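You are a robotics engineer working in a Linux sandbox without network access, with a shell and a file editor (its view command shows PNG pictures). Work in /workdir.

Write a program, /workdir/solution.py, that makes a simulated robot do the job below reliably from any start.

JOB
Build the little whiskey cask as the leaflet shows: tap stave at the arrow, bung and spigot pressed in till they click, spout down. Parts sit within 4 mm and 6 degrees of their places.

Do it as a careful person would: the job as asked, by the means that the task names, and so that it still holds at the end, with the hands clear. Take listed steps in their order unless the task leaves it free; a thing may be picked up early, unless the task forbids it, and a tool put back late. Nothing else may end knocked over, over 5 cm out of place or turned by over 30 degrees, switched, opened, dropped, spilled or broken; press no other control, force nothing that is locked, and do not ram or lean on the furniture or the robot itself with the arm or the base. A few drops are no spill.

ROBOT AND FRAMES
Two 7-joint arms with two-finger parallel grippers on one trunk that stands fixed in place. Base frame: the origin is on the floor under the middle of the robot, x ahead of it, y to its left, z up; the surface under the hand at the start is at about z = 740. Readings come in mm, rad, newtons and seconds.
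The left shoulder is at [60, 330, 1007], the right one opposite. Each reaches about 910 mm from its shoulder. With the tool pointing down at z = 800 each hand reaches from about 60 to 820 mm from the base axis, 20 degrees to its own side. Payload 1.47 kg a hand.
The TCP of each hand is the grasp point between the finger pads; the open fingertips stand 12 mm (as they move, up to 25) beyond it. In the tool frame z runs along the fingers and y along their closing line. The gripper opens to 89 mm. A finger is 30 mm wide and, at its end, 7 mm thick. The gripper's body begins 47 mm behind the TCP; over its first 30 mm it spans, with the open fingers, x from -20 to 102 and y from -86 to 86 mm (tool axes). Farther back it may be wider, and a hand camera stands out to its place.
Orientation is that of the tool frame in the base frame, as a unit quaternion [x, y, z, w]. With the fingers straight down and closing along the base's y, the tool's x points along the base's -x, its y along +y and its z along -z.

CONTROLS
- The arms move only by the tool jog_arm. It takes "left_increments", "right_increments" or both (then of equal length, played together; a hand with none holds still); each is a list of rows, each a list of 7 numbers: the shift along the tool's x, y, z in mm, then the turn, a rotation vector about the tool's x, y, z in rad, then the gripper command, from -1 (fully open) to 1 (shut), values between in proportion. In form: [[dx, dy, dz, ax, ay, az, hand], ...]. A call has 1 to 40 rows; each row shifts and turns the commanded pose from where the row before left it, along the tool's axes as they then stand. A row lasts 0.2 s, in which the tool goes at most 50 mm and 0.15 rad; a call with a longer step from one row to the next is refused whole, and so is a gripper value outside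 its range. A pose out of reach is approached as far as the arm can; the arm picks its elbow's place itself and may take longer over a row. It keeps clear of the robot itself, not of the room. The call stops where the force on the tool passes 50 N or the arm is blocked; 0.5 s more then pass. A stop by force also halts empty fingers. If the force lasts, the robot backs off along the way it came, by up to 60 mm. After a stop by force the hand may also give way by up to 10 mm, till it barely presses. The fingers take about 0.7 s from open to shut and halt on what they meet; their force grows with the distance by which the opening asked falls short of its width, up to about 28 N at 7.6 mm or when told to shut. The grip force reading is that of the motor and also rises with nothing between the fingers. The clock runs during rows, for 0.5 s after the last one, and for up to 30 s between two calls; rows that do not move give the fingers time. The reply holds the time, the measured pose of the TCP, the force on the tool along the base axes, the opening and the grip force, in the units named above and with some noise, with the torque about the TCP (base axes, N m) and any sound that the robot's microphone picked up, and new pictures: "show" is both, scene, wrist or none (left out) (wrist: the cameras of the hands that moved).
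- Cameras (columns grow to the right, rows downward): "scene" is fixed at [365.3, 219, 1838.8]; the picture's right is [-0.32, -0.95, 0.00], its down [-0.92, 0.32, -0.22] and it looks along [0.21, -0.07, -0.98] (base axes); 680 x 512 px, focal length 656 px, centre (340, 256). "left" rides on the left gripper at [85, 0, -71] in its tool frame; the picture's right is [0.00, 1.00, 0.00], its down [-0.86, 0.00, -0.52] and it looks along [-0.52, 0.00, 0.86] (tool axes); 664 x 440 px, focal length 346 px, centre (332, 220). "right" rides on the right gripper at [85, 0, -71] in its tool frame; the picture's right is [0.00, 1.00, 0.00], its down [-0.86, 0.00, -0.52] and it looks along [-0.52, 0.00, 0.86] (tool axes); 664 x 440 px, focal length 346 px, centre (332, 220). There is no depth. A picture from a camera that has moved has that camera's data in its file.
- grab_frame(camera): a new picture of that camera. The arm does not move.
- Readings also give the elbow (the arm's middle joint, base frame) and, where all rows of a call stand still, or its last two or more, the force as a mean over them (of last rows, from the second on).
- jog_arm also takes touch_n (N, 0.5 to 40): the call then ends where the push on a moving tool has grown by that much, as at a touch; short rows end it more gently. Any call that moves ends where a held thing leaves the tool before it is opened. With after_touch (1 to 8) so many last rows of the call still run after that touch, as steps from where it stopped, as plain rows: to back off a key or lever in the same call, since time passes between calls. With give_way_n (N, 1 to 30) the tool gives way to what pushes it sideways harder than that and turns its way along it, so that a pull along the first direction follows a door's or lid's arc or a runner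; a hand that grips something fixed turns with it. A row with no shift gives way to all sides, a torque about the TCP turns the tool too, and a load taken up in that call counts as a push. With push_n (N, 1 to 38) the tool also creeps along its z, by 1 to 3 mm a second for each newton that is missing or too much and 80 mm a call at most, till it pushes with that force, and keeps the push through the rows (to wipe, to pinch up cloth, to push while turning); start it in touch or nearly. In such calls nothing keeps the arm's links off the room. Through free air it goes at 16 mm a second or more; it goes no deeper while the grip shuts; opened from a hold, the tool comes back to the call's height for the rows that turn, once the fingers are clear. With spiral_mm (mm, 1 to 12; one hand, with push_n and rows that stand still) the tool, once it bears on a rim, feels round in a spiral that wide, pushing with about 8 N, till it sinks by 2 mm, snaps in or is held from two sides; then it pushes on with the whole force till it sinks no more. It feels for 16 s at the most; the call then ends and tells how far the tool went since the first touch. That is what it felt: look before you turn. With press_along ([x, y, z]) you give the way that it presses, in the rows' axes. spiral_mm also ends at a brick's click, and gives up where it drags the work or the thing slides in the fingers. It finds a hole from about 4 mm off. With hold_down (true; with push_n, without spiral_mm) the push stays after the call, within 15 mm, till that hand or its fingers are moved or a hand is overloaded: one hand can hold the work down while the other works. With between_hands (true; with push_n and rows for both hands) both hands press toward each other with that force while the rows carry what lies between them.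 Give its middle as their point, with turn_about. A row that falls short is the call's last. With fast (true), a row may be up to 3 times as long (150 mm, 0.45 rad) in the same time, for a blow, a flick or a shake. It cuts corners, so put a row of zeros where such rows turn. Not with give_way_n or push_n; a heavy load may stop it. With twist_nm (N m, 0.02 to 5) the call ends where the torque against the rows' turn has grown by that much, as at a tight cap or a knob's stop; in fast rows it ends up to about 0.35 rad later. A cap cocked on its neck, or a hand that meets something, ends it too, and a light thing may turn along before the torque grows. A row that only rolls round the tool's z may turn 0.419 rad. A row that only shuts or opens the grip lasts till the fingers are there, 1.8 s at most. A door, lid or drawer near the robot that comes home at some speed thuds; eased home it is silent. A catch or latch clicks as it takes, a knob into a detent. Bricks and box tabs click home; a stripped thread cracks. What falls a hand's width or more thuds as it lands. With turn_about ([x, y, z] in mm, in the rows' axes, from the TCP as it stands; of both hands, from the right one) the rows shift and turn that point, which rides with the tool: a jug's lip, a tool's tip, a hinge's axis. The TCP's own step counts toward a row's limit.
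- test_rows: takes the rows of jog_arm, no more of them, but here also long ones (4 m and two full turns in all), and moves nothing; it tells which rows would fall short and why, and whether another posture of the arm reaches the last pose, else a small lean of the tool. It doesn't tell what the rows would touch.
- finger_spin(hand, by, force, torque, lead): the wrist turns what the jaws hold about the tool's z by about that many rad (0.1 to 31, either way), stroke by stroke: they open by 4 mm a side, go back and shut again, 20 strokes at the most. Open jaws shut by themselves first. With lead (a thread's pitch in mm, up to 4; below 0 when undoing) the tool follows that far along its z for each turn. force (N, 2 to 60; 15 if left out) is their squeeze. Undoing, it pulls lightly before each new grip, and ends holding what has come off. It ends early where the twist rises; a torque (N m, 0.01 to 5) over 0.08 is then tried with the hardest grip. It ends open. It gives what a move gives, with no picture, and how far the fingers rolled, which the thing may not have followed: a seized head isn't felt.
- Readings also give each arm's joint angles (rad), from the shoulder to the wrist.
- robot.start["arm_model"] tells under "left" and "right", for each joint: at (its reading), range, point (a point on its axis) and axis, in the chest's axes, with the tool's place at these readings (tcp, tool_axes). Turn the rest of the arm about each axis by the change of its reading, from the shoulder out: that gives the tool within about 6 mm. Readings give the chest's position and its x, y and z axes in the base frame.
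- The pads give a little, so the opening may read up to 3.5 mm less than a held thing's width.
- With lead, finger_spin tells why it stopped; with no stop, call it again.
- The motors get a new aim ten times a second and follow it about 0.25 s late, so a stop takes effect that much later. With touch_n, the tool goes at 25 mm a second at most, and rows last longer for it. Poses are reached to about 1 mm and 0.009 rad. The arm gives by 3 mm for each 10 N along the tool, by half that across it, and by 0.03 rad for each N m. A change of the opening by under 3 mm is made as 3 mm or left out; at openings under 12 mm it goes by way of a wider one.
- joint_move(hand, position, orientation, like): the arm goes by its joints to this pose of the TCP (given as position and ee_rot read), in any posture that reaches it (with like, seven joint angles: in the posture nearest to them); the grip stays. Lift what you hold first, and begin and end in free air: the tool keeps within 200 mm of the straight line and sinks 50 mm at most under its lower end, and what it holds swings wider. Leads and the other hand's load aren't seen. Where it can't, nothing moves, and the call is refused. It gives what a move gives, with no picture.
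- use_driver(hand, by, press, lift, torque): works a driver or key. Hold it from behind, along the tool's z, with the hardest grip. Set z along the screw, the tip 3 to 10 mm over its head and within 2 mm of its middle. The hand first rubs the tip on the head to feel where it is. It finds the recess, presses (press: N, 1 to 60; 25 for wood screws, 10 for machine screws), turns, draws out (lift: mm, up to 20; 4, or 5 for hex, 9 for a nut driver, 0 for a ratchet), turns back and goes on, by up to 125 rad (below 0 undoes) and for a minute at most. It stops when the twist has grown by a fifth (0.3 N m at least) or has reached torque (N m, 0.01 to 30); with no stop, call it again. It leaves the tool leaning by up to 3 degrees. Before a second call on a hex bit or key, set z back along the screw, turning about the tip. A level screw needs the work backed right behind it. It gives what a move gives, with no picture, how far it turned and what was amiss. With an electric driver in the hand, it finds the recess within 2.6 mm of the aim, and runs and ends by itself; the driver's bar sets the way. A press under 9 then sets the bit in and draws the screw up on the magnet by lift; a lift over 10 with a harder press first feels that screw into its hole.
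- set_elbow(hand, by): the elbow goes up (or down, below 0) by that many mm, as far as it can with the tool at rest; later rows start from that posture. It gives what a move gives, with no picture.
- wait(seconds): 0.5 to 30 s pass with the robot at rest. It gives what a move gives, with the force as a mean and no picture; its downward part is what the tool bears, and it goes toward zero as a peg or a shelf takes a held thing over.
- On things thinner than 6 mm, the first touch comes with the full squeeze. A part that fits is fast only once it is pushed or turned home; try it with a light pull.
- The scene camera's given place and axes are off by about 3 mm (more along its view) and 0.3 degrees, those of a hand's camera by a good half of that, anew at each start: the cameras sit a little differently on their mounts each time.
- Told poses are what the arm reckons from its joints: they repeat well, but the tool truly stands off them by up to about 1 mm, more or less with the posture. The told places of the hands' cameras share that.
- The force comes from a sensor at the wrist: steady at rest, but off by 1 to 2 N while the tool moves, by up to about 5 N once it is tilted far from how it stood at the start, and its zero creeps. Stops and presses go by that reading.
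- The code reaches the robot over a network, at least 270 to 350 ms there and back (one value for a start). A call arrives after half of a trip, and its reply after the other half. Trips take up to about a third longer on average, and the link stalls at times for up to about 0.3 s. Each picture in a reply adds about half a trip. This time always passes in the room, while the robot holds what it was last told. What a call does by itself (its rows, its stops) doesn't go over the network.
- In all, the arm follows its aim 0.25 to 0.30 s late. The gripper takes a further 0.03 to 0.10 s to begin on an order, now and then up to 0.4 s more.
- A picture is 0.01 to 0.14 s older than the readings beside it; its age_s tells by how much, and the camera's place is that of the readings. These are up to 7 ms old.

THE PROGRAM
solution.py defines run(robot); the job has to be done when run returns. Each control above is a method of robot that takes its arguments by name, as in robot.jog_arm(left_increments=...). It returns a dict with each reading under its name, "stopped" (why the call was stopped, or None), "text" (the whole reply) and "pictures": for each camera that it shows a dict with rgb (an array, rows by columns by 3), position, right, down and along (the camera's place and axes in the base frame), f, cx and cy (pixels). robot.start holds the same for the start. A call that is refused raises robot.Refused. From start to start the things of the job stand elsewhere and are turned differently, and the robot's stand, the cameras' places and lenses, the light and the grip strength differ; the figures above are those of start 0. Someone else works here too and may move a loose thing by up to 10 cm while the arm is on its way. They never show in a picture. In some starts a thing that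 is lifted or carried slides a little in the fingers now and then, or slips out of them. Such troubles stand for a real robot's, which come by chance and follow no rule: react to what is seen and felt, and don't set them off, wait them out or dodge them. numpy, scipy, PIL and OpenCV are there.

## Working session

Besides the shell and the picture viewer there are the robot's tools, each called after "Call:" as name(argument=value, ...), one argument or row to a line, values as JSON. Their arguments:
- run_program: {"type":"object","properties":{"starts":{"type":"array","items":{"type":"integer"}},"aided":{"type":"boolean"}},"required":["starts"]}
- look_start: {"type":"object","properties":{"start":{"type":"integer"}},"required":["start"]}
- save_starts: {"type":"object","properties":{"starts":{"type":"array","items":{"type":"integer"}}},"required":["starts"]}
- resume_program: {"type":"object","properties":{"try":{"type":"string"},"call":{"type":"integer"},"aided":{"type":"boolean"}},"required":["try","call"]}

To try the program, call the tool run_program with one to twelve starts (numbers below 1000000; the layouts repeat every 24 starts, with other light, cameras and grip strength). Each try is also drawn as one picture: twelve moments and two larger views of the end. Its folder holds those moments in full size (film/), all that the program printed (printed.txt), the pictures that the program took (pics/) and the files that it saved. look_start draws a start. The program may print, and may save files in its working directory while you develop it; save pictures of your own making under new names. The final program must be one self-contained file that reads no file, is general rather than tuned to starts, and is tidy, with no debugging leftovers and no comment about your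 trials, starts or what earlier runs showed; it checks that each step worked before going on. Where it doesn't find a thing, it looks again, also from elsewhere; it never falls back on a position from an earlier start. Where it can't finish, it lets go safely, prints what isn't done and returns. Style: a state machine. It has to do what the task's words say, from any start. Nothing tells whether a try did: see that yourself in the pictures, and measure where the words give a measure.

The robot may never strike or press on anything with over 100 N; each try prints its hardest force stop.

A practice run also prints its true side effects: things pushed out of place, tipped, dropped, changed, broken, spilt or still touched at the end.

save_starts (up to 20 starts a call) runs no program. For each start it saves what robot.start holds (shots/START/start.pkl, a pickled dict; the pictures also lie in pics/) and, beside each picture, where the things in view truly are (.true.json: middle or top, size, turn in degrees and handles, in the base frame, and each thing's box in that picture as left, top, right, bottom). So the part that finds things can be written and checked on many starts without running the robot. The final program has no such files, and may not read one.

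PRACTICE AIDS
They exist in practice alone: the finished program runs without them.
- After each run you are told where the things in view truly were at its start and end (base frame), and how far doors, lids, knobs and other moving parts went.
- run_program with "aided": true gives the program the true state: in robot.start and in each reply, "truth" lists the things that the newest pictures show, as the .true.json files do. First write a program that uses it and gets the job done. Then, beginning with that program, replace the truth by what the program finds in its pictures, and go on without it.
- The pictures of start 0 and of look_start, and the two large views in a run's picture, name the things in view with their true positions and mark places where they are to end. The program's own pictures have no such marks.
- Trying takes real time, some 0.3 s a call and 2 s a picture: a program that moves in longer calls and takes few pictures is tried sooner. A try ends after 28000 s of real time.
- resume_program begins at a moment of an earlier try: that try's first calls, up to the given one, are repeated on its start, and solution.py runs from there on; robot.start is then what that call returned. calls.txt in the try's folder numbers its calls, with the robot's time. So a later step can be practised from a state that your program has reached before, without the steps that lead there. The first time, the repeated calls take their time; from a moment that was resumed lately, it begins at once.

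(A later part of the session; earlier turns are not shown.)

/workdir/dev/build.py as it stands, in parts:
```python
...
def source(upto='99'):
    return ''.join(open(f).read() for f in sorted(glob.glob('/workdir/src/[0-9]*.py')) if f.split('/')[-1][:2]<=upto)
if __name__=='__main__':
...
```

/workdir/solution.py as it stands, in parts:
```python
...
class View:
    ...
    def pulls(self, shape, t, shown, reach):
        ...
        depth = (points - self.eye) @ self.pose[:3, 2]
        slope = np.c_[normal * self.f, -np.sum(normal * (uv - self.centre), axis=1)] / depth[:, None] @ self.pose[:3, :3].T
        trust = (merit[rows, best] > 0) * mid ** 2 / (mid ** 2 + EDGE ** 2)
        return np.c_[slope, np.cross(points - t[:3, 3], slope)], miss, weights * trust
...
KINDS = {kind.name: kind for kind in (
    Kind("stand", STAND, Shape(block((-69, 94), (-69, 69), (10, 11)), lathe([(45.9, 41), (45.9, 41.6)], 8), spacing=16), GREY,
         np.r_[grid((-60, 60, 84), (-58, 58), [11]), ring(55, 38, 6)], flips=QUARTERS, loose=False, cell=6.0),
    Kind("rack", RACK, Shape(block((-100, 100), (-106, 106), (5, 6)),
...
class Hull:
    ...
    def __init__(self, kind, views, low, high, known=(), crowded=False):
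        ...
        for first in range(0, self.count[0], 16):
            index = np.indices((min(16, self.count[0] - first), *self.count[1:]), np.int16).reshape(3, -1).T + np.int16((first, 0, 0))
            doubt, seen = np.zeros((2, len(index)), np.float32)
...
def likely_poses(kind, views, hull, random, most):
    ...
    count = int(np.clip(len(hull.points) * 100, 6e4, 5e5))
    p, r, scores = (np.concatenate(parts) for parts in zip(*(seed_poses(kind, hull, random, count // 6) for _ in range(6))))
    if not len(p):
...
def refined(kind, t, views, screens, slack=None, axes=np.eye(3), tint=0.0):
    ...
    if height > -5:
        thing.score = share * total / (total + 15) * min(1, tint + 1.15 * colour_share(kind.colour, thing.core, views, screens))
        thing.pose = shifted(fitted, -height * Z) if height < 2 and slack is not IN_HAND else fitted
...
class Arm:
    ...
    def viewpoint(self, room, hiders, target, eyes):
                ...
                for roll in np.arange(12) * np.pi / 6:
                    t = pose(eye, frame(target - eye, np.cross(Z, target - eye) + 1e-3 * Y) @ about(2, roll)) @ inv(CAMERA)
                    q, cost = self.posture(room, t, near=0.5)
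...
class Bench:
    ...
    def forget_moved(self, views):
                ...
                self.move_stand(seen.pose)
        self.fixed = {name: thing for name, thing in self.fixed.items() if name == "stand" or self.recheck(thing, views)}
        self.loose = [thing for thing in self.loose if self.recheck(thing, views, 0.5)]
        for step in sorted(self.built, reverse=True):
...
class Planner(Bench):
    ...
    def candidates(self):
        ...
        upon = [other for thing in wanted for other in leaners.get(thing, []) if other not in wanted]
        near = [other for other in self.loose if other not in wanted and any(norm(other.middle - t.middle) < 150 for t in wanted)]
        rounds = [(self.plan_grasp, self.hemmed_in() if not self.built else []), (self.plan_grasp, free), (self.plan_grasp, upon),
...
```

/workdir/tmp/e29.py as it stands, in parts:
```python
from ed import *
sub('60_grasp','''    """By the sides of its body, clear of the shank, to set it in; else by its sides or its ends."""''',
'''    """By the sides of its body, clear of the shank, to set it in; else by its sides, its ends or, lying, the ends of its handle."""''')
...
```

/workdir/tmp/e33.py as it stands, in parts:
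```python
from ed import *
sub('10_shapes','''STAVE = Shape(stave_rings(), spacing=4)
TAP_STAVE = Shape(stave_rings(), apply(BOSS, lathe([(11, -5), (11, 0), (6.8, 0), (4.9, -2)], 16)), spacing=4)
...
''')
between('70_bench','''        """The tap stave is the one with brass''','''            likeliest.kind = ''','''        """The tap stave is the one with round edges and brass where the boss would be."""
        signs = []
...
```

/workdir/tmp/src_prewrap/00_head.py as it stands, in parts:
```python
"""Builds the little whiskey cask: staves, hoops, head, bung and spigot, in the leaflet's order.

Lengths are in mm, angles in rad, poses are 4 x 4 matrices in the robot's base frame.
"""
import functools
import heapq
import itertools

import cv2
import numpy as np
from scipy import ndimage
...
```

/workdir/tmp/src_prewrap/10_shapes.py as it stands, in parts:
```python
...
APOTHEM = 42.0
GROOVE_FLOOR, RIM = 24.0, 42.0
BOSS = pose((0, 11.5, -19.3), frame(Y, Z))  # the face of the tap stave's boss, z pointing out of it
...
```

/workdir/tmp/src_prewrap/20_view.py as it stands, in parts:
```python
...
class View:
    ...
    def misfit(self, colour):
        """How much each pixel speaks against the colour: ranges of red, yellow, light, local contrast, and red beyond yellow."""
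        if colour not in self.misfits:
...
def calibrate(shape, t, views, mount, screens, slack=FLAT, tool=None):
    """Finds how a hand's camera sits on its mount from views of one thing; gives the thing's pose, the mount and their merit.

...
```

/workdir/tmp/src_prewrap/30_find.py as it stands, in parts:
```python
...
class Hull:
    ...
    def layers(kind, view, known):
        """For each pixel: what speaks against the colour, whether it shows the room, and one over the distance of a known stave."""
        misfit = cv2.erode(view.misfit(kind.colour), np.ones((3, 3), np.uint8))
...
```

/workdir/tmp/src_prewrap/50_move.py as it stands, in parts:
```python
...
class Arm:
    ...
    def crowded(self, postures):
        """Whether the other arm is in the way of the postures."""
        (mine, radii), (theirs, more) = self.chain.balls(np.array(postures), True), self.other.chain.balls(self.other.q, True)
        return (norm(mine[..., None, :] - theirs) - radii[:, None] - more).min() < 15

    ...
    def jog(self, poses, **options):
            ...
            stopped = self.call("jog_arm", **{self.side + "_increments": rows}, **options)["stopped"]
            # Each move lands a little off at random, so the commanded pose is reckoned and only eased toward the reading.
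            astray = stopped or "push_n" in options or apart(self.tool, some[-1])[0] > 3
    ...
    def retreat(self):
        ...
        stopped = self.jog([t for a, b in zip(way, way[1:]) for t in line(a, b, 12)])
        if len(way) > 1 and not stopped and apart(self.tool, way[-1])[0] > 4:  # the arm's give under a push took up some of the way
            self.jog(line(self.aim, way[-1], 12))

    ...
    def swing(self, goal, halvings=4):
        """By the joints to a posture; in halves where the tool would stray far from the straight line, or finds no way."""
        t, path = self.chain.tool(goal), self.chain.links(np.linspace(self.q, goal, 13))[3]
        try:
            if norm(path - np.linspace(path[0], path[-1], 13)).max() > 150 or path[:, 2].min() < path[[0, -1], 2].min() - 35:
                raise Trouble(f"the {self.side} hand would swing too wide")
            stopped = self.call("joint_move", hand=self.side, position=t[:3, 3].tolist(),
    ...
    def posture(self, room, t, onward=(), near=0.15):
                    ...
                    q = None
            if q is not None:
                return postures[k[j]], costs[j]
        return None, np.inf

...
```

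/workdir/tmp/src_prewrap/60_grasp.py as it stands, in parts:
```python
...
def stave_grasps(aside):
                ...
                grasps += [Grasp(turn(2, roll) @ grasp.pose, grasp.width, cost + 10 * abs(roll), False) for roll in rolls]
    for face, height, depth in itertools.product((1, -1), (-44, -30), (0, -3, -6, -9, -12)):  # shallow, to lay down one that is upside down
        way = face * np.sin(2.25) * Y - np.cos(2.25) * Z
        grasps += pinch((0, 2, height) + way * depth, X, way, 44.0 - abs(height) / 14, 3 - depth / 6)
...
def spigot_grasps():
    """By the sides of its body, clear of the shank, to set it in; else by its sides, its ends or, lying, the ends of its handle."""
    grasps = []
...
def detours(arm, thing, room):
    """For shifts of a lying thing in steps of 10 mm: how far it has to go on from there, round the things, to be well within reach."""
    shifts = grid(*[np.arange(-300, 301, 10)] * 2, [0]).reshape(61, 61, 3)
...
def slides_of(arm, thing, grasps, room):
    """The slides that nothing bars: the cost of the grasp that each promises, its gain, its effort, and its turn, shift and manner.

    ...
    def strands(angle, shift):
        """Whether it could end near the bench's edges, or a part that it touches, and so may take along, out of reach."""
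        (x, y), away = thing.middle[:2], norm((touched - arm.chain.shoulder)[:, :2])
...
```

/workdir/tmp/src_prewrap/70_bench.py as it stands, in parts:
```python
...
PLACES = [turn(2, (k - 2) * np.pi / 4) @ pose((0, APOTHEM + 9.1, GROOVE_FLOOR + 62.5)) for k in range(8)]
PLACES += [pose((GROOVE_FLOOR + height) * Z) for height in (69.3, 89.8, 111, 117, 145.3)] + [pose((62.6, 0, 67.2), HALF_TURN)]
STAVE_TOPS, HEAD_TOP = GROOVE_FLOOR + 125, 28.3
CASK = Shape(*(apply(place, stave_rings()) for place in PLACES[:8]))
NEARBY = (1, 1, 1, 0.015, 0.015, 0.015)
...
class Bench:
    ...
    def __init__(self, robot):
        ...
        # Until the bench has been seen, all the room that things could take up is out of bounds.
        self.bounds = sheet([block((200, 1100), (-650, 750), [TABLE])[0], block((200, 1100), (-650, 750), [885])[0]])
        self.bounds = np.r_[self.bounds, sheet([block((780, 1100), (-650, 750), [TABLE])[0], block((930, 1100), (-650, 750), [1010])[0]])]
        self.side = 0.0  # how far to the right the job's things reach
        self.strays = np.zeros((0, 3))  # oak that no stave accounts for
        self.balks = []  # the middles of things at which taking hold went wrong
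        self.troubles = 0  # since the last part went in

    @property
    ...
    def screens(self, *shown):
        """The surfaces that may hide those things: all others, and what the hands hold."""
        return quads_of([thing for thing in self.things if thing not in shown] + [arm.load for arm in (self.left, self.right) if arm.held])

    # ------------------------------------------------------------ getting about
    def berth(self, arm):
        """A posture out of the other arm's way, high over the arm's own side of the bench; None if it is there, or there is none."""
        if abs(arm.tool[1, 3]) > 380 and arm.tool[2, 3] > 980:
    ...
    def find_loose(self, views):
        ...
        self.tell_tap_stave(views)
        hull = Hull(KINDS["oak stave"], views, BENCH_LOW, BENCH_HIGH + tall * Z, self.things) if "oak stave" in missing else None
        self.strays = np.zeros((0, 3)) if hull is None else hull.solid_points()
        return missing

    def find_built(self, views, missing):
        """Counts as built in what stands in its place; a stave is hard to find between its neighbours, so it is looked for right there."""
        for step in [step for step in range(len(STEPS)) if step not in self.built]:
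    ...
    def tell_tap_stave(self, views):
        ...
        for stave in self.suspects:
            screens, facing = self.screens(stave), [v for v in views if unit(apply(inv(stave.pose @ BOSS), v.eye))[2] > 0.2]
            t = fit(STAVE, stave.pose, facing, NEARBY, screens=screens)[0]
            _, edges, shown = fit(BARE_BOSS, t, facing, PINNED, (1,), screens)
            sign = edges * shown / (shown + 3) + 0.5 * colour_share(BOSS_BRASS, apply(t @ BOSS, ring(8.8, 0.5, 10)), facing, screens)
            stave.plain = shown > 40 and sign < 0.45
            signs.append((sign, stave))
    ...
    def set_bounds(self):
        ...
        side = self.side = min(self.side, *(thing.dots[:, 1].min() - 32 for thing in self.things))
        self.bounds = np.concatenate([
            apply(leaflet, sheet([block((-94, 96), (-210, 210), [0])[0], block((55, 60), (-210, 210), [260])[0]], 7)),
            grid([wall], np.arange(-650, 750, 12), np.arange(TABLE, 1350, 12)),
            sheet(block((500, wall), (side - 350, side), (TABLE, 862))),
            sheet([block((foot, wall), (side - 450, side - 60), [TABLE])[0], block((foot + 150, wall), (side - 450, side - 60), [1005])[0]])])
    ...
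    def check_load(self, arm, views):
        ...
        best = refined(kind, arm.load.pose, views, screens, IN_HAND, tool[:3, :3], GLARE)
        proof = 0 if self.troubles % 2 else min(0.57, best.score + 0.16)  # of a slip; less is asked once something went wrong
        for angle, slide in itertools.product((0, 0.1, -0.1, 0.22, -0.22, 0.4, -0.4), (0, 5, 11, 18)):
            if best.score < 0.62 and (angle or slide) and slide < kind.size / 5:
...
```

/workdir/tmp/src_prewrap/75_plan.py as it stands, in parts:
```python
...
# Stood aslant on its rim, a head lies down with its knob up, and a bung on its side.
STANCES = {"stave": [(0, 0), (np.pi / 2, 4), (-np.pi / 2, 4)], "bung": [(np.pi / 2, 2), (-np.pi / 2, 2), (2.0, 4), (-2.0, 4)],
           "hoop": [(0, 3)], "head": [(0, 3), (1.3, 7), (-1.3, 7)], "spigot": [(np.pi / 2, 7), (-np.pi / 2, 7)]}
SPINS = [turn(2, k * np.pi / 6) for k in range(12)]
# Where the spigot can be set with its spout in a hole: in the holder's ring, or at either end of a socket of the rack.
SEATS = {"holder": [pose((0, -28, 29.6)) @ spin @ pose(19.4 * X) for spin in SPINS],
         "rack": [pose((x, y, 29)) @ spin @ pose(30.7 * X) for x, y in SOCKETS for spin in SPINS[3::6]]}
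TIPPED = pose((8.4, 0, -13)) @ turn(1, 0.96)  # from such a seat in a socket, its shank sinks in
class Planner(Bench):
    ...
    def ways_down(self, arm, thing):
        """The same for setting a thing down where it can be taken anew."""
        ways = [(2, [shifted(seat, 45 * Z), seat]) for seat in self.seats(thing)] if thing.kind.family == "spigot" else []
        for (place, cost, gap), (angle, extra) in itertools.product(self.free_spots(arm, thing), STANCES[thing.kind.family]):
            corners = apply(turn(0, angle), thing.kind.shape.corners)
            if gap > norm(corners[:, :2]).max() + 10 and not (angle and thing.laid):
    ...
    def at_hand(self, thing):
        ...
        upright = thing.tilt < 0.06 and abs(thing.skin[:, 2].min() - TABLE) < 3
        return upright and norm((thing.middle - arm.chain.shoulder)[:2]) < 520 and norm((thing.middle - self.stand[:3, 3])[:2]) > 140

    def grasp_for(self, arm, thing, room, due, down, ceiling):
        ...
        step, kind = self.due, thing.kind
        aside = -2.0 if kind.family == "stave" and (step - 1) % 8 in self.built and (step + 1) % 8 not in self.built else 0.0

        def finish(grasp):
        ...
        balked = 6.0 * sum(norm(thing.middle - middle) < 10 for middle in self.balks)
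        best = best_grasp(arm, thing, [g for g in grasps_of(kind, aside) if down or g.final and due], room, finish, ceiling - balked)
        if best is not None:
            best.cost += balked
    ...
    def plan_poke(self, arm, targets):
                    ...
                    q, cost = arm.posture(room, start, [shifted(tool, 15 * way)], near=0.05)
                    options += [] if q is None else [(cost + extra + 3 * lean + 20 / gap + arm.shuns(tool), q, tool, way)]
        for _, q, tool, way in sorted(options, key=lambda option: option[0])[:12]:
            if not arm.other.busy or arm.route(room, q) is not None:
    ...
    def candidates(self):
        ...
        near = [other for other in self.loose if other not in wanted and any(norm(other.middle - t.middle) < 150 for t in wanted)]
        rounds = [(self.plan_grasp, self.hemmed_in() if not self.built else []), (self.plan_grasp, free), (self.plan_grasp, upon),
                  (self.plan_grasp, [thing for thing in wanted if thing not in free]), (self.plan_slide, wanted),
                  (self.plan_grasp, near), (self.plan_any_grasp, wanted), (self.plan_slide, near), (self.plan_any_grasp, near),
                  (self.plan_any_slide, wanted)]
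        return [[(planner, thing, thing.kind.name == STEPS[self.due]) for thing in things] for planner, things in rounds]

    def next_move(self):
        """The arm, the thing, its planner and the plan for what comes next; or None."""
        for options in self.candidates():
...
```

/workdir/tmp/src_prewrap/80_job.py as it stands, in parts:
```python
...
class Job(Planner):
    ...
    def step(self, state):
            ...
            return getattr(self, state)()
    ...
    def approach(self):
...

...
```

```bash
cd /workdir/tmp; cat > e34.py <<'EOF'
from ed import *
sub('00_head','''"""Builds the little whiskey cask: staves, hoops, head, bung and spigot, in the leaflet's order.

''','''"""Builds the little whiskey cask: staves, hoops, head, bung and spigot, in the leaflet's order.

The hands' cameras survey the bench, and models of the things are fitted to the pictures. Then, part by part:

    choose -> approach -> take -> set_stave, set_hoop, set_head, set_bung or set_spigot -> (push_home) -> choose

A part that can't go in as it lies is first slid nearer (slide) or stood up (set_down). Every state checks its work;
a Trouble leads by way of recover to another try or a new survey. The job ends with inspect, or with give_up.

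''')
sub('10_shapes','GROOVE_FLOOR, RIM = 24.0, 42.0','GROOVE_FLOOR = 24.0')
sub('20_view','"""How much each pixel speaks against the colour: ranges of red, yellow, light, local contrast, and red beyond yellow."""','"""How much each pixel speaks against a colour: ranges of red, yellow, light, contrast, and red less yellow."""')
sub('20_view','''"""Finds how a hand's camera sits on its mount from views of one thing; gives the thing's pose, the mount and their merit.''','''"""Finds from views of one thing how a hand's camera sits; gives the thing's pose, the mount and their merit.''')
sub('30_find','"""For each pixel: what speaks against the colour, whether it shows the room, and one over the distance of a known stave."""','"""Per pixel: what speaks against the colour, whether it shows the room, and 1 / distance of a known stave."""')
sub('50_move','# Each move lands a little off at random, so the commanded pose is reckoned and only eased toward the reading.','# Each move lands a little off at random, so the aim is reckoned, and only eased toward the reading.')
sub('50_move','''        if len(way) > 1 and not stopped and apart(self.tool, way[-1])[0] > 4:  # the arm's give under a push took up some of the way
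''','''        # The arm's give under a push may have taken up some of the way.
        if len(way) > 1 and not stopped and apart(self.tool, way[-1])[0] > 4:
''')
sub('50_move','"""By the joints to a posture; in halves where the tool would stray far from the straight line, or finds no way."""','"""By the joints to a posture; in halves where the tool would stray far from the line, or finds no way."""')
sub('50_move','''            if norm(path - np.linspace(path[0], path[-1], 13)).max() > 150 or path[:, 2].min() < path[[0, -1], 2].min() - 35:
''','''            stray, dip = norm(path - np.linspace(path[0], path[-1], 13)).max(), path[[0, -1], 2].min() - path[:, 2].min()
            if stray > 150 or dip > 35:
'''.replace("stray, dip = norm(path - np.linspace(path[0], path[-1], 13)).max(), path[[0, -1], 2].min() - path[:, 2].min()","stray = norm(path - np.linspace(path[0], path[-1], 13)).max()").replace("dip > 35","path[:, 2].min() < path[[0, -1], 2].min() - 35"))
sub('50_move','''        (mine, radii), (theirs, more) = self.chain.balls(np.array(postures), True), self.other.chain.balls(self.other.q, True)
''','''        mine, radii = self.chain.balls(np.array(postures), True)
        theirs, more = self.other.chain.balls(self.other.q, True)
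''')
sub('60_grasp','''    for face, height, depth in itertools.product((1, -1), (-44, -30), (0, -3, -6, -9, -12)):  # shallow, to lay down one that is upside down
''','''    # Shallow ones, to lay down a stave that stands upside down.
    for face, height, depth in itertools.product((1, -1), (-44, -30), (0, -3, -6, -9, -12)):
''')
sub('60_grasp','"""By the sides of its body, clear of the shank, to set it in; else by its sides, its ends or, lying, the ends of its handle."""','"""By its body, clear of the shank, to set it in; else by its sides, its ends or, lying, its handle\'s ends."""')
sub('60_grasp','"""For shifts of a lying thing in steps of 10 mm: how far it has to go on from there, round the things, to be well within reach."""','"""For shifts of a lying thing in 10 mm steps: how far it has to go on, round the things, to be well in reach."""')
sub('60_grasp','"""The slides that nothing bars: the cost of the grasp that each promises, its gain, its effort, and its turn, shift and manner.','"""The slides that nothing bars: the cost of the grasp promised, gain, effort, and the turn, shift and manner.')
sub('60_grasp','"""Whether it could end near the bench\'s edges, or a part that it touches, and so may take along, out of reach."""','"""Whether it could end near the bench\'s edges, or take a part that it touches along, out of reach."""')
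sub('70_bench','"""A posture out of the other arm\'s way, high over the arm\'s own side of the bench; None if it is there, or there is none."""','"""A posture out of the way, high over the arm\'s own side; None if the arm is there, or there is none."""')
sub('70_bench','"""Counts as built in what stands in its place; a stave is hard to find between its neighbours, so it is looked for right there."""','"""Counts as built in what stands in its place; a stave, hard to find among others, is sought right there."""')
sub('70_bench','''            screens, facing = self.screens(stave), [v for v in views if unit(apply(inv(stave.pose @ BOSS), v.eye))[2] > 0.2]
''','''            screens = self.screens(stave)
            facing = [v for v in views if unit(apply(inv(stave.pose @ BOSS), v.eye))[2] > 0.2]
''')
sub('70_bench','''            sign = edges * shown / (shown + 3) + 0.5 * colour_share(BOSS_BRASS, apply(t @ BOSS, ring(8.8, 0.5, 10)), facing, screens)
''','''            brass = colour_share(BOSS_BRASS, apply(t @ BOSS, ring(8.8, 0.5, 10)), facing, screens)
            sign = edges * shown / (shown + 3) + 0.5 * brass
''')
sub('70_bench','''        proof = 0 if self.troubles % 2 else min(0.57, best.score + 0.16)  # of a slip; less is asked once something went wrong
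''','''        # Less proof of a slip is asked once something has gone wrong.
        proof = 0 if self.troubles % 2 else min(0.57, best.score + 0.16)
''')
sub('70_bench','''        self.bounds = sheet([block((200, 1100), (-650, 750), [TABLE])[0], block((200, 1100), (-650, 750), [885])[0]])
        self.bounds = np.r_[self.bounds, sheet([block((780, 1100), (-650, 750), [TABLE])[0], block((930, 1100), (-650, 750), [1010])[0]])]
''','''        self.bounds = np.concatenate([
            sheet([block((200, 1100), (-650, 750), [TABLE])[0], block((200, 1100), (-650, 750), [885])[0]]),
            sheet([block((780, 1100), (-650, 750), [TABLE])[0], block((930, 1100), (-650, 750), [1010])[0]])])
''')
sub('70_bench','''PLACES += [pose((GROOVE_FLOOR + height) * Z) for height in (69.3, 89.8, 111, 117, 145.3)] + [pose((62.6, 0, 67.2), HALF_TURN)]
''','''PLACES += [pose((GROOVE_FLOOR + height) * Z) for height in (69.3, 89.8, 111, 117, 145.3)]
PLACES += [pose((62.6, 0, 67.2), HALF_TURN)]
''')
sub('70_bench','''        return quads_of([thing for thing in self.things if thing not in shown] + [arm.load for arm in (self.left, self.right) if arm.held])
''','''        loads = [arm.load for arm in (self.left, self.right) if arm.held]
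        return quads_of([thing for thing in self.things if thing not in shown] + loads)
''')
sub('70_bench','''        hull = Hull(KINDS["oak stave"], views, BENCH_LOW, BENCH_HIGH + tall * Z, self.things) if "oak stave" in missing else None
        self.strays = np.zeros((0, 3)) if hull is None else hull.solid_points()
''','''        self.strays = np.zeros((0, 3))
        if "oak stave" in missing:
            self.strays = Hull(KINDS["oak stave"], views, BENCH_LOW, BENCH_HIGH + tall * Z, self.things).solid_points()
''')
sub('75_plan','''STANCES = {"stave": [(0, 0), (np.pi / 2, 4), (-np.pi / 2, 4)], "bung": [(np.pi / 2, 2), (-np.pi / 2, 2), (2.0, 4), (-2.0, 4)],
           "hoop": [(0, 3)], "head": [(0, 3), (1.3, 7), (-1.3, 7)], "spigot": [(np.pi / 2, 7), (-np.pi / 2, 7)]}
''','''STANCES = {"stave": [(0, 0), (np.pi / 2, 4), (-np.pi / 2, 4)],
           "hoop": [(0, 3)],
           "head": [(0, 3), (1.3, 7), (-1.3, 7)],
           "bung": [(np.pi / 2, 2), (-np.pi / 2, 2), (2.0, 4), (-2.0, 4)],
           "spigot": [(np.pi / 2, 7), (-np.pi / 2, 7)]}
''')
between('75_plan','        rounds = [(self.plan_grasp, self.hemmed_in()','    def next_move','''        rounds = [(self.plan_grasp, self.hemmed_in() if not self.built else []),
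                  (self.plan_grasp, free), (self.plan_grasp, upon),
                  (self.plan_grasp, [thing for thing in wanted if thing not in free]),
                  (self.plan_slide, wanted), (self.plan_grasp, near), (self.plan_any_grasp, wanted),
                  (self.plan_slide, near), (self.plan_any_grasp, near), (self.plan_any_slide, wanted)]
        return [[(planner, thing, thing.kind.name == STEPS[self.due]) for thing in things] for planner, things in rounds]

''')
sub('75_plan','''        return upright and norm((thing.middle - arm.chain.shoulder)[:2]) < 520 and norm((thing.middle - self.stand[:3, 3])[:2]) > 140
''','''        within_reach = norm((thing.middle - arm.chain.shoulder)[:2]) < 520
        return upright and within_reach and norm((thing.middle - self.stand[:3, 3])[:2]) > 140
''')
sub('75_plan','''        aside = -2.0 if kind.family == "stave" and (step - 1) % 8 in self.built and (step + 1) % 8 not in self.built else 0.0
''','''        one_neighbour = kind.family == "stave" and (step - 1) % 8 in self.built and (step + 1) % 8 not in self.built
        aside = -2.0 if one_neighbour else 0.0
''')
sub('75_plan','''        ways = [(2, [shifted(seat, 45 * Z), seat]) for seat in self.seats(thing)] if thing.kind.family == "spigot" else []
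        for (place, cost, gap), (angle, extra) in itertools.product(self.free_spots(arm, thing), STANCES[thing.kind.family]):
''','''        family = thing.kind.family
        ways = [(2, [shifted(seat, 45 * Z), seat]) for seat in self.seats(thing)] if family == "spigot" else []
        for (place, cost, gap), (angle, extra) in itertools.product(self.free_spots(arm, thing), STANCES[family]):
''')
sub('75_plan','''                    options += [] if q is None else [(cost + extra + 3 * lean + 20 / gap + arm.shuns(tool), q, tool, way)]
''','''                    if q is not None:
                        options.append((cost + extra + 3 * lean + 20 / gap + arm.shuns(tool), q, tool, way))
''')
sub('75_plan','''        best = best_grasp(arm, thing, [g for g in grasps_of(kind, aside) if down or g.final and due], room, finish, ceiling - balked)
''','''        grasps = [grasp for grasp in grasps_of(kind, aside) if down or grasp.final and due]
        best = best_grasp(arm, thing, grasps, room, finish, ceiling - balked)
''')
sub('80_job','''                if other not in (thing, self.fixed["stand"]) and norm(other.middle - thing.middle) < 190 and not self.recheck(other, views):
''','''                near = other not in (thing, self.fixed["stand"]) and norm(other.middle - thing.middle) < 190
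                if near and not self.recheck(other, views):
''')
sub('80_job','"""Lifts the load, and gives whether it came alone; a stave that leans in a socket is stood up first, or it jams there."""','"""Lifts the load and gives whether it came alone; a stave leaning in a socket is righted first, or it jams."""')
sub('80_job','"""Pushes the bung or the spigot in with the fingertips till it clicks; one that won\'t is taken out and set anew."""','"""Pushes the bung or spigot in with the fingertips till it clicks; one that won\'t is taken out and set anew."""')
sub('80_job','''        print("The cask is built." if not doubtful else "The cask is built, but these don't show clearly: " + ", ".join(doubtful))
''','''        print("The cask is built" + (", but these don't show clearly: " + ", ".join(doubtful) if doubtful else "."))
''')
sub('80_job','''        except Trouble as trouble:
            print(f"{state}: {trouble}")''','''        except (Trouble, ValueError) as trouble:  # the latter where the pictures leave a fit nothing to go by
            print(f"{state}: {trouble}")''')
EOF
python3 e34.py; cat > wrap.py <<'EOF'
import tokenize,io,ast,glob
LIM=120
def once(src):
    lines=src.split('\n');toks=list(tokenize.generate_tokens(io.StringIO(src).readline))
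    for n,l in enumerate(lines,1):
        if len(l)<=LIM or (n,l) in SKIP or l in SKIP: continue
        stack=[];C=[];fs=0;first=None;start=None
        for i,t in enumerate(toks):
            if t.start[0]>n: break
            if t.type==tokenize.NEWLINE: start=None
            elif start is None and t.type not in(tokenize.NL,tokenize.INDENT,tokenize.DEDENT,tokenize.COMMENT): start=i
            if t.start[0]==n and not fs and t.start[1]>len(l)-len(l.lstrip()):
                p=toks[i-1];k=None
                if p.string==',' : k=1.5
                elif t.string in('for',): k=0
                elif t.string in('if','or'): k=0.5
                elif t.string in('and','else'): k=1
                elif t.string in('+','-','>','<','&') and l[t.start[1]-1]==' ' and l[t.end[1]]==' ': k=3
                elif t.string in('*','@','/') and l[t.start[1]-1]==' ' and l[t.end[1]]==' ': k=4.5
                if k is not None: C.append((k,t.start[1],list(stack),t))
            if t.type==tokenize.FSTRING_START: fs+=1
            if t.type==tokenize.FSTRING_END: fs-=1
            if t.type==tokenize.OP and t.string in '([{': stack.append(t)
            if t.type==tokenize.OP and t.string in ')]}': stack.pop()
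            if t.start[0]==n: last=list(stack)
        best=None;ind=len(l)-len(l.lstrip());whole=not last and toks[start if start is not None else 0].start[0]==n or start is None
        for k,c,st,t in C:
            if any(o.start[0]==n and o.start[1]>=c for o in last): continue
            head,tail=l[:c].rstrip(),l[c:]
            if st:
                o=st[-1];col=o.start[1]+1
                if lines[o.start[0]-1].rstrip().endswith(o.string) and len(lines[o.start[0]-1].rstrip())==col: col=ind
                if l.rstrip().endswith(':') and col==ind+4: col+=4
                new=[head,' '*col+tail];cost=k+3*len(st)
            else:
                s=l.lstrip()
                if last or t.string=='for' or k==1.5: continue
                if s.startswith('if '): p=ind+3;new=[l[:p]+'('+head[p:],' '*(ind+8)+tail[:-1]+'):']
                elif s.startswith('return '): p=ind+7;new=[l[:p]+'('+head[p:],' '*(p+1)+tail+')']
                elif ' = ' in head: p=l.index(' = ')+3;new=[l[:p]+'('+head[p:],' '*(p+1)+tail+')']
                else: continue
                cost=k+2.5
            cost+=max(0,28-len(tail))/8+max(0,45-len(head.strip()))/10-c/200
            if max(map(len,new))<=LIM and (best is None or cost<best[0]): best=cost,new
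        if best is None: SKIP.add(l);print('LEFT',l.strip());continue
        lines[n-1:n]=best[1];print(best[1][0][-60:],'\\\\',best[1][1].strip()[:34]);return '\n'.join(lines)
SKIP=set()
for f in sorted(glob.glob('/workdir/src/[0-9]*.py')):
    s=s0=open(f).read()
    while (t:=once(s)): s=t
    assert ast.dump(ast.parse(s))==ast.dump(ast.parse(s0)),f
    open(f,'w').write(s)
EOF
python3 wrap.py
```

```text
] - r, 0), (x[0] + r, y[1] - r, 0), (x[0] + r, y[0] + r, 0), \\ (x[1] - r, y[0] + r, 0)], 4, 0)
 np.array(block((x - 11, x + 11), (y - 26, y + 26), (6, 21)) \\ + block((x - 7.3, x + 7.3), (y - 2
HOLDER = Shape(block((-29.5, 29.5), (-49.5, 49.5), (0, 5)), \\ lathe([(13.9, 5), (13.9, 22), (8.5
52.4, 8), (52.4, 14), (15.9, 14), (15.9, 28.3), (8.6, 28.3), \\ (7.8, 26.5), (7.8, 0), (40, 0)]),
              lathe([(2.5, 7.6), (2.5, 14)], 10) - 15.4 * X, \\ lathe([(4.3, -23), (4.3, -7.6)], 1
 ((reach < 0) & (box.max(1) > uv.min(0, initial=1e9)).all(1) \\ & (box.min(1) < uv.max(0, initial=
.f, -np.sum(normal * (uv - self.centre), axis=1)] / depth[:, \\ None] @ self.pose[:3, :3].T
librate(shape, t, views, shifted(mount, by), screens, slack) \\ for by in [np.zeros(3), *ring(3.5,
10, 11)), lathe([(45.9, 41), (45.9, 41.6)], 8), spacing=16), \\ GREY,
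 - 26, y + 26), (20, 21)) for x, y in SOCKETS), spacing=30), \\ UMBER,
    Kind("holder", HOLDER, \\ Shape(block((-29.5, 29.5), (-49.5,
    Kind("head", HEAD, \\ Shape(lathe([(52.4, 9), (52.4, 14)
(13, 12, 3)], rests=[SAME, pose(28.3 * Z, about(0, np.pi))], \\ flips=(SAME, pose(22 * Z) @ turn(0
p.indices((min(16, self.count[0] - first), *self.count[1:]), \\ np.int16).reshape(3, -1).T + np.in
] = Rotation.from_rotvec(random.normal(size=(free.sum(), 3)) \\ * random.choice([0.15, 0.5, 1.5], 
    p, r, scores = (np.concatenate(parts) \\ for parts in zip(*(seed_poses(kind
    thing.score = share * total / (total + 15) * min(1, tint \\ + 1.15 * colour_share(kind.colour,
 @ flip, views, screens, tint=tint) for flip in kind.flips), \\ key=lambda thing: thing.score)
        tried = [refined(kind, t, views, quads_of(others)) \\ for t in likely_poses(kind, views,
 - self.shoulder) * 0.7, elbow, (elbow + bend) / 2, knuckle, \\ (knuckle + flange) / 2, flange]
nd(np.stack([np.arctan2(s * top[:, 1, 2], s * top[:, 0, 2]), \\ s * np.arccos(np.clip(top[:, 2, 2]
      np.arctan2(s * top[:, 2, 1], -s * top[:, 2, 0]), bend, \\ np.arctan2(-end[:, 0, 1], end[:, 1
       least = min(within, (norm(out).min(1) - radii).min(), \\ (apply(t, middle)[:, 2] - half @ n
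self.arm(chain, q), self.body(t, width), self.load(t, held), \\ self.distance(finger_boxes(width),
        return pose(self.reading[self.side + "_position"], \\ Rotation.from_quat(self.reading[se
(self.tool, box_quads(self.boxes()[:11])), box_quads(cubes), \\ apply(self.other.tool, box_quads(s
tation.from_matrix(step[:3, :3]).as_rotvec().tolist(), grip] \\ for step in steps]
return all(room.whole(self.chain, path[k], width, self.held) \\ > min(18, first - 1 + 3 * k, last 
lf.raised(end, 70), self.raised(end, 150)) if q is not None] \\ for end in (start, goal)]
entation=Rotation.from_matrix(t[:3, :3]).as_quat().tolist(), \\ like=goal.tolist())["stopped"]
e, frame(target - eye, np.cross(Z, target - eye) + 1e-3 * Y) \\ @ about(2, roll)) @ inv(CAMERA)
 15.6 * edge * (1 if lean >= 0 else -1), np.cross(Z, ahead), \\ np.sin(lean) * ahead - np.cos(lean
, 2 * np.pi * k / count) @ g.pose, g.width, g.cost, g.final) \\ for g in grasps for k in range(cou
0, 2, height) + way * (12 / max(np.sin(lean), 0.5)), X, way, \\ 44.0 - abs(height) / 14, cost):
ll) @ grasp.pose, grasp.width, cost + 10 * abs(roll), False) \\ for roll in rolls]
s += [Grasp(turn(0, np.pi) @ g.pose, g.width, g.cost, False) \\ for g in leaning(-6.7 * Z, Y, lean
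   corner = (-15.4 * X + (6.2 - 31.2 * np.cos(lean)) * ahead \\ + (height + 14 * np.tan(lean) - 31
    askew = norm(np.maximum(0, \\ np.maximum(patches[0].min(0) - pat
asp.width * abs(grasp.pose[1, 1]) * (kind.family == "stave") \\ or not -7 < high - low - grasp.wid
        held = bite(thing.kind, \\ Grasp(g, grasp.width, grasp.cost +
g.pose, np.outer((middle - SPAN / 2, middle + SPAN / 2), Z)) \\ - 7 * across * (across @ unit(shif
ide(shift, motions[-1] @ thing.pose, cost + extra, q, above, \\ [*poses, away], SPAN - 7, False)
 stances = [(lean, turn(1, lean), opening) for lean in leans \\ for opening in ((45.0,) if np.ptp(
     place = (back[:, 0].min() - RUN_UP - front[:, 0].max(), \\ -(front[:, 1].min() + front[:, 1].
                if all(room.fingers(t, opening) > 1.5 \\ for t in [tool, *line(tool, shifte
r_boxes(opening), inv(thing.pose) @ t, thing.kind.skin.T, 3) \\ for t in line(above, start, 8))
 touched = np.reshape([other.middle for other in room.things \\ if other.kind.loose and touches(th
.width / 2 - 8, g.width / 2 + 8), [fingertip(g.width) - 7])) \\ for g in grasps])
n (lengths[tuple(np.round(shift[:2] / 10).astype(int) + 30)] \\ + 6 * np.clip(25 - parts.query(poi
        return (len(touched) \\ and (angle or (norm((touched + shi
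, shift) and all(((r.buried(path) > most).sum(1) <= 2).all() \\ for r, most in leeway.items()):
 = ((arm.chain.slack(tools) > 12) & (tools[:, 2, 2] < -0.55) \\ & (room.buried(apply(goal, tips)).
 slide in itertools.islice(feasible((promise + effort, move) \\ for promise, _, effort, move in op
    return next(feasible((effort - gain / 10, move) \\ for _, gain, effort, move in optio
        return arm.posture(self.room(arm), \\ pose((420, 430 * np.sign(arm.chain
om(arm), self.room(arm, without, alone=True, bounded=False), \\ np.asarray(target, float), eyes)
se, distance) in itertools.product(np.arange(8) * np.pi / 4, \\ ((1.15, 215), (0.85, 230), (1.05, 
            views.append(self.look(arm, np.r_[aim, TABLE], \\ [(eye + inward * by, by / 30) for 
ing for name, thing in self.fixed.items() if name == "stand" \\ or self.recheck(thing, views)}
], views, middle - (135, 135, 70), middle + (135, 135, 135), \\ self.things, 1, 0.45, True)
           eyes = [(middle + 230 * way, 4 - 4 * way @ front) \\ for way in ways if way @ front > 0
t([block((foot, wall), (side - 450, side - 60), [TABLE])[0], \\ block((foot + 150, wall), (side - 
       new = refined(thing.kind, thing.pose, views, screens, \\ np.minimum(NEARBY, thing.kind.slac
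.kind, t, views, screens) for t in (stand.pose, seen.pose)), \\ key=lambda thing: thing.score)
lean, 128)) @ foot @ turn(0, lean) @ inv(foot), low, place]) \\ for lean in (0, 0.14, 0.28)]
key=lambda t: -min(arm.chain.slack(t @ turn(0, np.pi)), 120) \\ - norm((t - self.stand)[:2, 3]) / 
itertools.product(targets, rad([0, 14, 28, 42, 56, 72, 86]), \\ SPINS, SPINS[::3]):
   and not any(best_grasp(arm, thing, grasps_of(thing.kind), \\ self.room(arm, [thing], cask, alon
other, [t for t in self.things if t not in (stave, other)])] \\ for stave in staves}
near = [other for other in self.loose if other not in wanted \\ and any(norm(other.middle - t.midd
ng, thing.kind.name == STEPS[self.due]) for thing in things] \\ for planner, things in rounds]
, motion @ tool, 3) + line(motion @ tool, motion @ free, 6), \\ line(motion @ free, lifted, 25)):
ng.kind, views, np.maximum(thing.middle - reach, BENCH_LOW), \\ thing.middle + reach, self.things,
not self.refit(part, self.close_views(self.hand, part), 0.3) \\ or self.misplaced(step, part)[0] >
```

```bash
cd /workdir/tmp; cat > e35.py <<'EOF'
from ed import *
import re
def rs(f,a,b):
    f='/workdir/src/'+f+'.py';s=open(f).read()
    pat=r'\s+'.join(map(re.escape,a.split()));m=re.findall(pat,s);assert len(m)==1,(a[:40],len(m))
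    open(f,'w').write(re.sub(pat,lambda _:b,s))
rs('20_view','slope = np.c_[normal * self.f, -np.sum(normal * (uv - self.centre), axis=1)] / depth[:, None] @ self.pose[:3, :3].T',
'''slope = np.c_[normal * self.f, -np.sum(normal * (uv - self.centre), axis=1)] / depth[:, None]
        slope = slope @ self.pose[:3, :3].T''')
rs('30_find','index = np.indices((min(16, self.count[0] - first), *self.count[1:]), np.int16).reshape(3, -1).T + np.int16((first, 0, 0))',
'''slab = (min(16, self.count[0] - first), *self.count[1:])
            index = np.indices(slab, np.int16).reshape(3, -1).T + np.int16((first, 0, 0))''')
rs('30_find','thing.score = share * total / (total + 15) * min(1, tint + 1.15 * colour_share(kind.colour, thing.core, views, screens))',
'''colour = colour_share(kind.colour, thing.core, views, screens)
    thing.score = share * total / (total + 15) * min(1, tint + 1.15 * colour)''')
rs('30_find','''Kind("stand", STAND, Shape(block((-69, 94), (-69, 69), (10, 11)), lathe([(45.9, 41), (45.9, 41.6)], 8), spacing=16), GREY, np.r_[''',
'''Kind("stand", STAND, Shape(block((-69, 94), (-69, 69), (10, 11)), lathe([(45.9, 41), (45.9, 41.6)], 8), spacing=16),
         GREY, np.r_[''')
rs('30_find','''spacing=30), UMBER, grid(''','''spacing=30),
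         UMBER, grid(''')
rs('30_find','''r[free] = Rotation.from_rotvec(random.normal(size=(free.sum(), 3)) * random.choice([0.15, 0.5, 1.5], (free.sum(), 1)) ).as_matrix() @ r[free]''',
'''turns = random.normal(size=(free.sum(), 3)) * random.choice([0.15, 0.5, 1.5], (free.sum(), 1))
    r[free] = Rotation.from_rotvec(turns).as_matrix() @ r[free]''')
rs('30_find','''p, r, scores = (np.concatenate(parts) for parts in zip(*(seed_poses(kind, hull, random, count // 6) for _ in range(6))))''',
'''p, r, scores = map(np.concatenate, zip(*(seed_poses(kind, hull, random, count // 6) for _ in range(6))))''')
rs('50_move','''t = pose(eye, frame(target - eye, np.cross(Z, target - eye) + 1e-3 * Y) @ about(2, roll)) @ inv(CAMERA)''',
'''camera = pose(eye, frame(target - eye, np.cross(Z, target - eye) + 1e-3 * Y) @ about(2, roll))
                    t = camera @ inv(CAMERA)''')
rs('70_bench','''self.fixed = {name: thing for name, thing in self.fixed.items() if name == "stand" or self.recheck(thing, views)}''',
'''self.fixed = {name: thing for name, thing in self.fixed.items()
                      if name == "stand" or self.recheck(thing, views)}''')
rs('75_plan','''near = [other for other in self.loose if other not in wanted and any(norm(other.middle - t.middle) < 150 for t in wanted)]''',
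'''near = [other for other in self.loose
                if other not in wanted and any(norm(other.middle - t.middle) < 150 for t in wanted)]''')
EOF
python3 e35.py; cd ..; python3 dev/build.py; awk 'length($0)>120' solution.py | wc -l; sed -n '/^def bite/,/^def squared/p' src/60_grasp.py | head -32; sed -n '/def strands/,$p' src/60_grasp.py; cd tmp;  (timeout 400 python3 dry.py 0 14 10 & sleep 4; timeout 400 python3 t4.py 2>/dev/null | head -0; wait) 2>&1 | tail -3
```

```text
2893 lines
0
def bite(kind, grasp):
    """The grasp centred on what lies between its pads, with the poorness of that hold added to its cost; or None."""
    points, tip = apply(inv(grasp.pose), kind.skin), fingertip(grasp.width)
    points = points[(np.abs(points[:, 0]) < 16.5) & (np.abs(points[:, 1]) < grasp.width / 2 + 7)
                    & (points[:, 2] < tip + 0.7) & (points[:, 2] > tip - 39)]
    sure = points[(np.abs(points[:, 0]) < 14.5) & (points[:, 2] < tip - 2.2)]
    if len(sure) < 10:
        return None
    low, high = sure[:, 1].min(), sure[:, 1].max()
    give = 1.5 if kind.family == "hoop" else 0.45
    patches = [sure[np.abs(sure[:, 1] - side) < give][:, ::2] for side in (low, high)]
    spread = min(norm(np.ptp(patch, axis=0)) for patch in patches)
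    depth = min(tip - patch[:, 1].min() for patch in patches)
    askew = norm(np.maximum(0,
                            np.maximum(patches[0].min(0) - patches[1].max(0), patches[1].min(0) - patches[0].max(0))))
    snag = np.ptp(points[:, 1]) - (high - low)  # by how much wider it is just at the pads' edges
    if (snag > 3 or askew > 2 + (grasp.width > 30) * grasp.width * abs(grasp.pose[1, 1]) * (kind.family == "stave")
            or not -7 < high - low - grasp.width < 3):
        return None
    cost = grasp.cost + 6 / (spread + 2) + 0.2 * max(0, 7 - depth) + max(0, snag - give)
    on_slopes = high - low < grasp.width - {"stave": 4 if grasp.width > 30 else 7, "bung": 1.5}.get(kind.family, 7)
    cost += FAIR * on_slopes
    return Grasp(grasp.pose @ pose(Y * (low + high) / 2), high - low, cost, grasp.final)


def fitted_in(thing, grasp, room):
    """The grasp drawn back as far as the fingers need, with the widest opening that has room; or None."""
    best, steepness = None, max(0.4, -(thing.pose @ grasp.pose)[2, 2])
    for play in (16, 9, 5):
        g, opening = grasp.pose, min(WIDE, grasp.width + play)
        for _ in range(5):
            gap = room.fingers(thing.pose @ g, opening, grasp.width - 2)
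    def strands(angle, shift):
        """Whether it could end near the bench's edges, or take a part that it touches along, out of reach."""
        (x, y), away = thing.middle[:2], norm((touched - arm.chain.shoulder)[:, :2])
        if x + shift[0] < min(x, FRONTMOST) or y + shift[1] > max(y, LEFTMOST):
            return True
        return (len(touched)
                and (angle or (norm((touched + shift - arm.chain.shoulder)[:, :2]) > np.maximum(750, away + 3)).any()))

    # Pressed fingertips draw a thing only over the bare bench, and turn it for certain only where it rocks under both.
    on_bench = fixtures.buried(thing.middle * (1, 1, 0) + (TABLE + 3) * Z) < 0
    turning = 1 if stave and thing.pose[2, 1] < 0 else 5
    ways = ring(1, 0, 12) @ about(2, bearing(thing.pose[:3, 0 if thing.kind.family == "spigot" else 2])).T
    moves = [(0, length * way, True) for length in (14, 35, 70, 110) for way in ways[::3] if stave or small]
    moves += [(angle, shift, False) for angle in rad([0, -30, 30, -55, 55] if stave else [0]) if on_bench and not small
              for shift in [np.zeros(3)] + [length * way for length in (14, 35, 70, 110) for way in ways]]
    for angle, shift, pushed in moves:
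        path = np.array([apply(slid(thing, angle, shift, share), dots) for share in np.linspace(0.1, 1, 10)])
        if (angle or shift.any()) and not strands(angle, shift) and all(((r.buried(path) > most).sum(1) <= 2).all()
                                                                        for r, most in leeway.items()):
            goal = slid(thing, angle, shift) @ thing.pose
            tools = goal @ held
            fine = ((arm.chain.slack(tools) > 12) & (tools[:, 2, 2] < -0.55)
                    & (room.buried(apply(goal, tips)).max(1) < 0))
            promise = costs[fine].min() + 6 / np.sqrt(fine.sum()) if fine.any() else np.inf
            effort = turning * abs(angle) + norm(shift) / 70 + 2 * (not pushed)
            yield promise, plight(dots, 0 * shift) - plight(path[-1], shift), effort, (angle, shift, pushed)


def best_slide(arm, thing, grasps, room, plan, least):
    """A slide after which plan finds a grasp; failing that, one of some length that gains at least so much; or None."""
    def feasible(ranked):
        for _, (angle, shift, pushed) in sorted(ranked, key=lambda option: option[0])[:70]:
            slide = push_moves(arm, thing, shift, room) if pushed else drag_moves(arm, thing, angle, shift, room)
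            yield from [slide] if slide else []

    options = list(slides_of(arm, thing, grasps, room))
    for slide in itertools.islice(feasible((promise + effort, move)
                                           for promise, _, effort, move in options if promise < np.inf), 12):
        if plan(Thing(thing.kind, slide.goal)) is not None:
            return slide
    return next(feasible((effort - gain / 10, move)
                         for _, gain, effort, move in options if gain > least and norm(move[1]) > 30), None)
  File "/workdir/tmp/_all.py", line 797
    thing.pose = shifted(fitted, -height * Z) if height < 2 and slack is not IN_HAND else fitted
IndentationError: unexpected indent
```

```bash
cd /workdir; sed -n '/^def refined/,/^def settled/p' src/30_find.py; sed -n '/^def refined/,/^def settled/p' tmp/src_prewrap/30_find.py
```

```text
def refined(kind, t, views, screens, slack=None, axes=np.eye(3), tint=0.0):
    """The thing at the pose that a fit from t reaches; its score counts edges and colour, of which tint is granted."""
    views = [v for v in views if v.inside(v.project(apply(t, kind.core))).any()]
    fitted, share, total = fit(kind.shape, t, views, slack or kind.slack, screens=screens, axes=axes)
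    thing = Thing(kind, fitted)
    height = apply(fitted, kind.shape.corners)[:, 2].min() - TABLE
    if height > -5:
        colour = colour_share(kind.colour, thing.core, views, screens)
    thing.score = share * total / (total + 15) * min(1, tint + 1.15 * colour)
        thing.pose = shifted(fitted, -height * Z) if height < 2 and slack is not IN_HAND else fitted
    return thing


def settled(kind, t, views, screens, tint=0.0):
def refined(kind, t, views, screens, slack=None, axes=np.eye(3), tint=0.0):
    """The thing at the pose that a fit from t reaches; its score counts edges and colour, of which tint is granted."""
    views = [v for v in views if v.inside(v.project(apply(t, kind.core))).any()]
    fitted, share, total = fit(kind.shape, t, views, slack or kind.slack, screens=screens, axes=axes)
    thing = Thing(kind, fitted)
    height = apply(fitted, kind.shape.corners)[:, 2].min() - TABLE
    if height > -5:
        thing.score = share * total / (total + 15) * min(1, tint + 1.15 * colour_share(kind.colour, thing.core, views, screens))
        thing.pose = shifted(fitted, -height * Z) if height < 2 and slack is not IN_HAND else fitted
    return thing


def settled(kind, t, views, screens, tint=0.0):
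```

```bash
cd /workdir/tmp; python3 - <<'EOF'
from ed import *
sub('30_find','\n    thing.score = share * total','\n        thing.score = share * total')
sub('60_grasp','''    askew = norm(np.maximum(0,
                            np.maximum(patches[0].min(0) - patches[1].max(0), patches[1].min(0) - patches[0].max(0))))
''','''    gaps = np.maximum(patches[0].min(0) - patches[1].max(0), patches[1].min(0) - patches[0].max(0))
    askew = norm(np.maximum(0, gaps))
''')
sub('60_grasp','''        if (angle or shift.any()) and not strands(angle, shift) and all(((r.buried(path) > most).sum(1) <= 2).all()
                                                                        for r, most in leeway.items()):
''','''        if ((angle or shift.any()) and not strands(angle, shift)
                and all(((r.buried(path) > most).sum(1) <= 2).all() for r, most in leeway.items())):
''')
EOF
cd ..; python3 dev/build.py; python3 - <<'EOF'
import ast,glob,difflib
def norm(d):
    t=ast.parse(''.join(open(f).read() for f in sorted(glob.glob(d+'/[0-9]*.py'))))
    for n in ast.walk(t):
        if isinstance(n,(ast.Module,ast.FunctionDef,ast.ClassDef)) and ast.get_docstring(n): n.body=n.body[1:] or [ast.Pass()]
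    return ast.unparse(t).split('\n')
for l in difflib.unified_diff(norm('tmp/src_prewrap'),norm('src'),n=0,lineterm=''):
    if l[0]=='+': print(l[:125])
EOF
cd tmp; timeout 400 python3 dry.py 0 14 10 2>&1 | tail -3
```

```text
2893 lines
+++ 
+GROOVE_FLOOR = 24.0
+        slope = np.c_[normal * self.f, -np.sum(normal * (uv - self.centre), axis=1)] / depth[:, None]
+        slope = slope @ self.pose[:3, :3].T
+            slab = (min(16, self.count[0] - first), *self.count[1:])
+            index = np.indices(slab, np.int16).reshape(3, -1).T + np.int16((first, 0, 0))
+    turns = random.normal(size=(free.sum(), 3)) * random.choice([0.15, 0.5, 1.5], (free.sum(), 1))
+    r[free] = Rotation.from_rotvec(turns).as_matrix() @ r[free]
+    p, r, scores = map(np.concatenate, zip(*(seed_poses(kind, hull, random, count // 6) for _ in range(6))))
+        colour = colour_share(kind.colour, thing.core, views, screens)
+        thing.score = share * total / (total + 15) * min(1, tint + 1.15 * colour)
+        mine, radii = self.chain.balls(np.array(postures), True)
+        theirs, more = self.other.chain.balls(self.other.q, True)
+            stray = norm(path - np.linspace(path[0], path[-1], 13)).max()
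+            if stray > 150 or path[:, 2].min() < path[[0, -1], 2].min() - 35:
+                    camera = pose(eye, frame(target - eye, np.cross(Z, target - eye) + 0.001 * Y) @ about(2, roll))
+                    t = camera @ inv(CAMERA)
+    gaps = np.maximum(patches[0].min(0) - patches[1].max(0), patches[1].min(0) - patches[0].max(0))
+    askew = norm(np.maximum(0, gaps))
+PLACES += [pose((GROOVE_FLOOR + height) * Z) for height in (69.3, 89.8, 111, 117, 145.3)]
+PLACES += [pose((62.6, 0, 67.2), HALF_TURN)]
+        self.bounds = np.concatenate([sheet([block((200, 1100), (-650, 750), [TABLE])[0], block((200, 1100), (-650, 750), [8
+        loads = [arm.load for arm in (self.left, self.right) if arm.held]
+        return quads_of([thing for thing in self.things if thing not in shown] + loads)
+        self.strays = np.zeros((0, 3))
+        if 'oak stave' in missing:
+            self.strays = Hull(KINDS['oak stave'], views, BENCH_LOW, BENCH_HIGH + tall * Z, self.things).solid_points()
+            screens = self.screens(stave)
+            facing = [v for v in views if unit(apply(inv(stave.pose @ BOSS), v.eye))[2] > 0.2]
+            brass = colour_share(BOSS_BRASS, apply(t @ BOSS, ring(8.8, 0.5, 10)), facing, screens)
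+            sign = edges * shown / (shown + 3) + 0.5 * brass
+STANCES = {'stave': [(0, 0), (np.pi / 2, 4), (-np.pi / 2, 4)], 'hoop': [(0, 3)], 'head': [(0, 3), (1.3, 7), (-1.3, 7)], 'bun
+        family = thing.kind.family
+        ways = [(2, [shifted(seat, 45 * Z), seat]) for seat in self.seats(thing)] if family == 'spigot' else []
+        for (place, cost, gap), (angle, extra) in itertools.product(self.free_spots(arm, thing), STANCES[family]):
+        within_reach = norm((thing.middle - arm.chain.shoulder)[:2]) < 520
+        return upright and within_reach and (norm((thing.middle - self.stand[:3, 3])[:2]) > 140)
+        one_neighbour = kind.family == 'stave' and (step - 1) % 8 in self.built and ((step + 1) % 8 not in self.built)
+        aside = -2.0 if one_neighbour else 0.0
+        grasps = [grasp for grasp in grasps_of(kind, aside) if down or (grasp.final and due)]
+        best = best_grasp(arm, thing, grasps, room, finish, ceiling - balked)
+                    if q is not None:
+                        options.append((cost + extra + 3 * lean + 20 / gap + arm.shuns(tool), q, tool, way))
+        except (Trouble, ValueError) as trouble:
+                near = other not in (thing, self.fixed['stand']) and norm(other.middle - thing.middle) < 190
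+                if near and (not self.recheck(other, views)):
+        print('The cask is built' + (", but these don't show clearly: " + ', '.join(doubtful) if doubtful else '.'))
10 !1.7 !1.6 !1.7 ~4.9 !1.7 ~8.0 !1.7 ~5.9 !1.9 ~8.4 ~4.6 !2.1 P0.9 ~12.1 ~4.8 !1.7 Rho!1.4 Rho!1.5 Rho!1.5 Rhe!3.6 bu~8.2 bu!5.3 push sp~3.9 sp!2.8 102s 446 calls
```

```bash
cd /workdir; python3 dev/build.py; rm -rf tmp/src_030; cp -r src tmp/src_030; md5sum solution.py; tail -8 solution.py; df -h . | tail -1
```

```text
2893 lines
8f67d4d797e5cea820dcaa38824440da  solution.py
        print("Not done:", ", ".join(left) or "the last check")
        return "done"


def run(robot):
    job, state = Job(robot), "survey"
    while state != "done":
        state = job.step(state)
/dev/vda        252G   17G   65G  21% /
```

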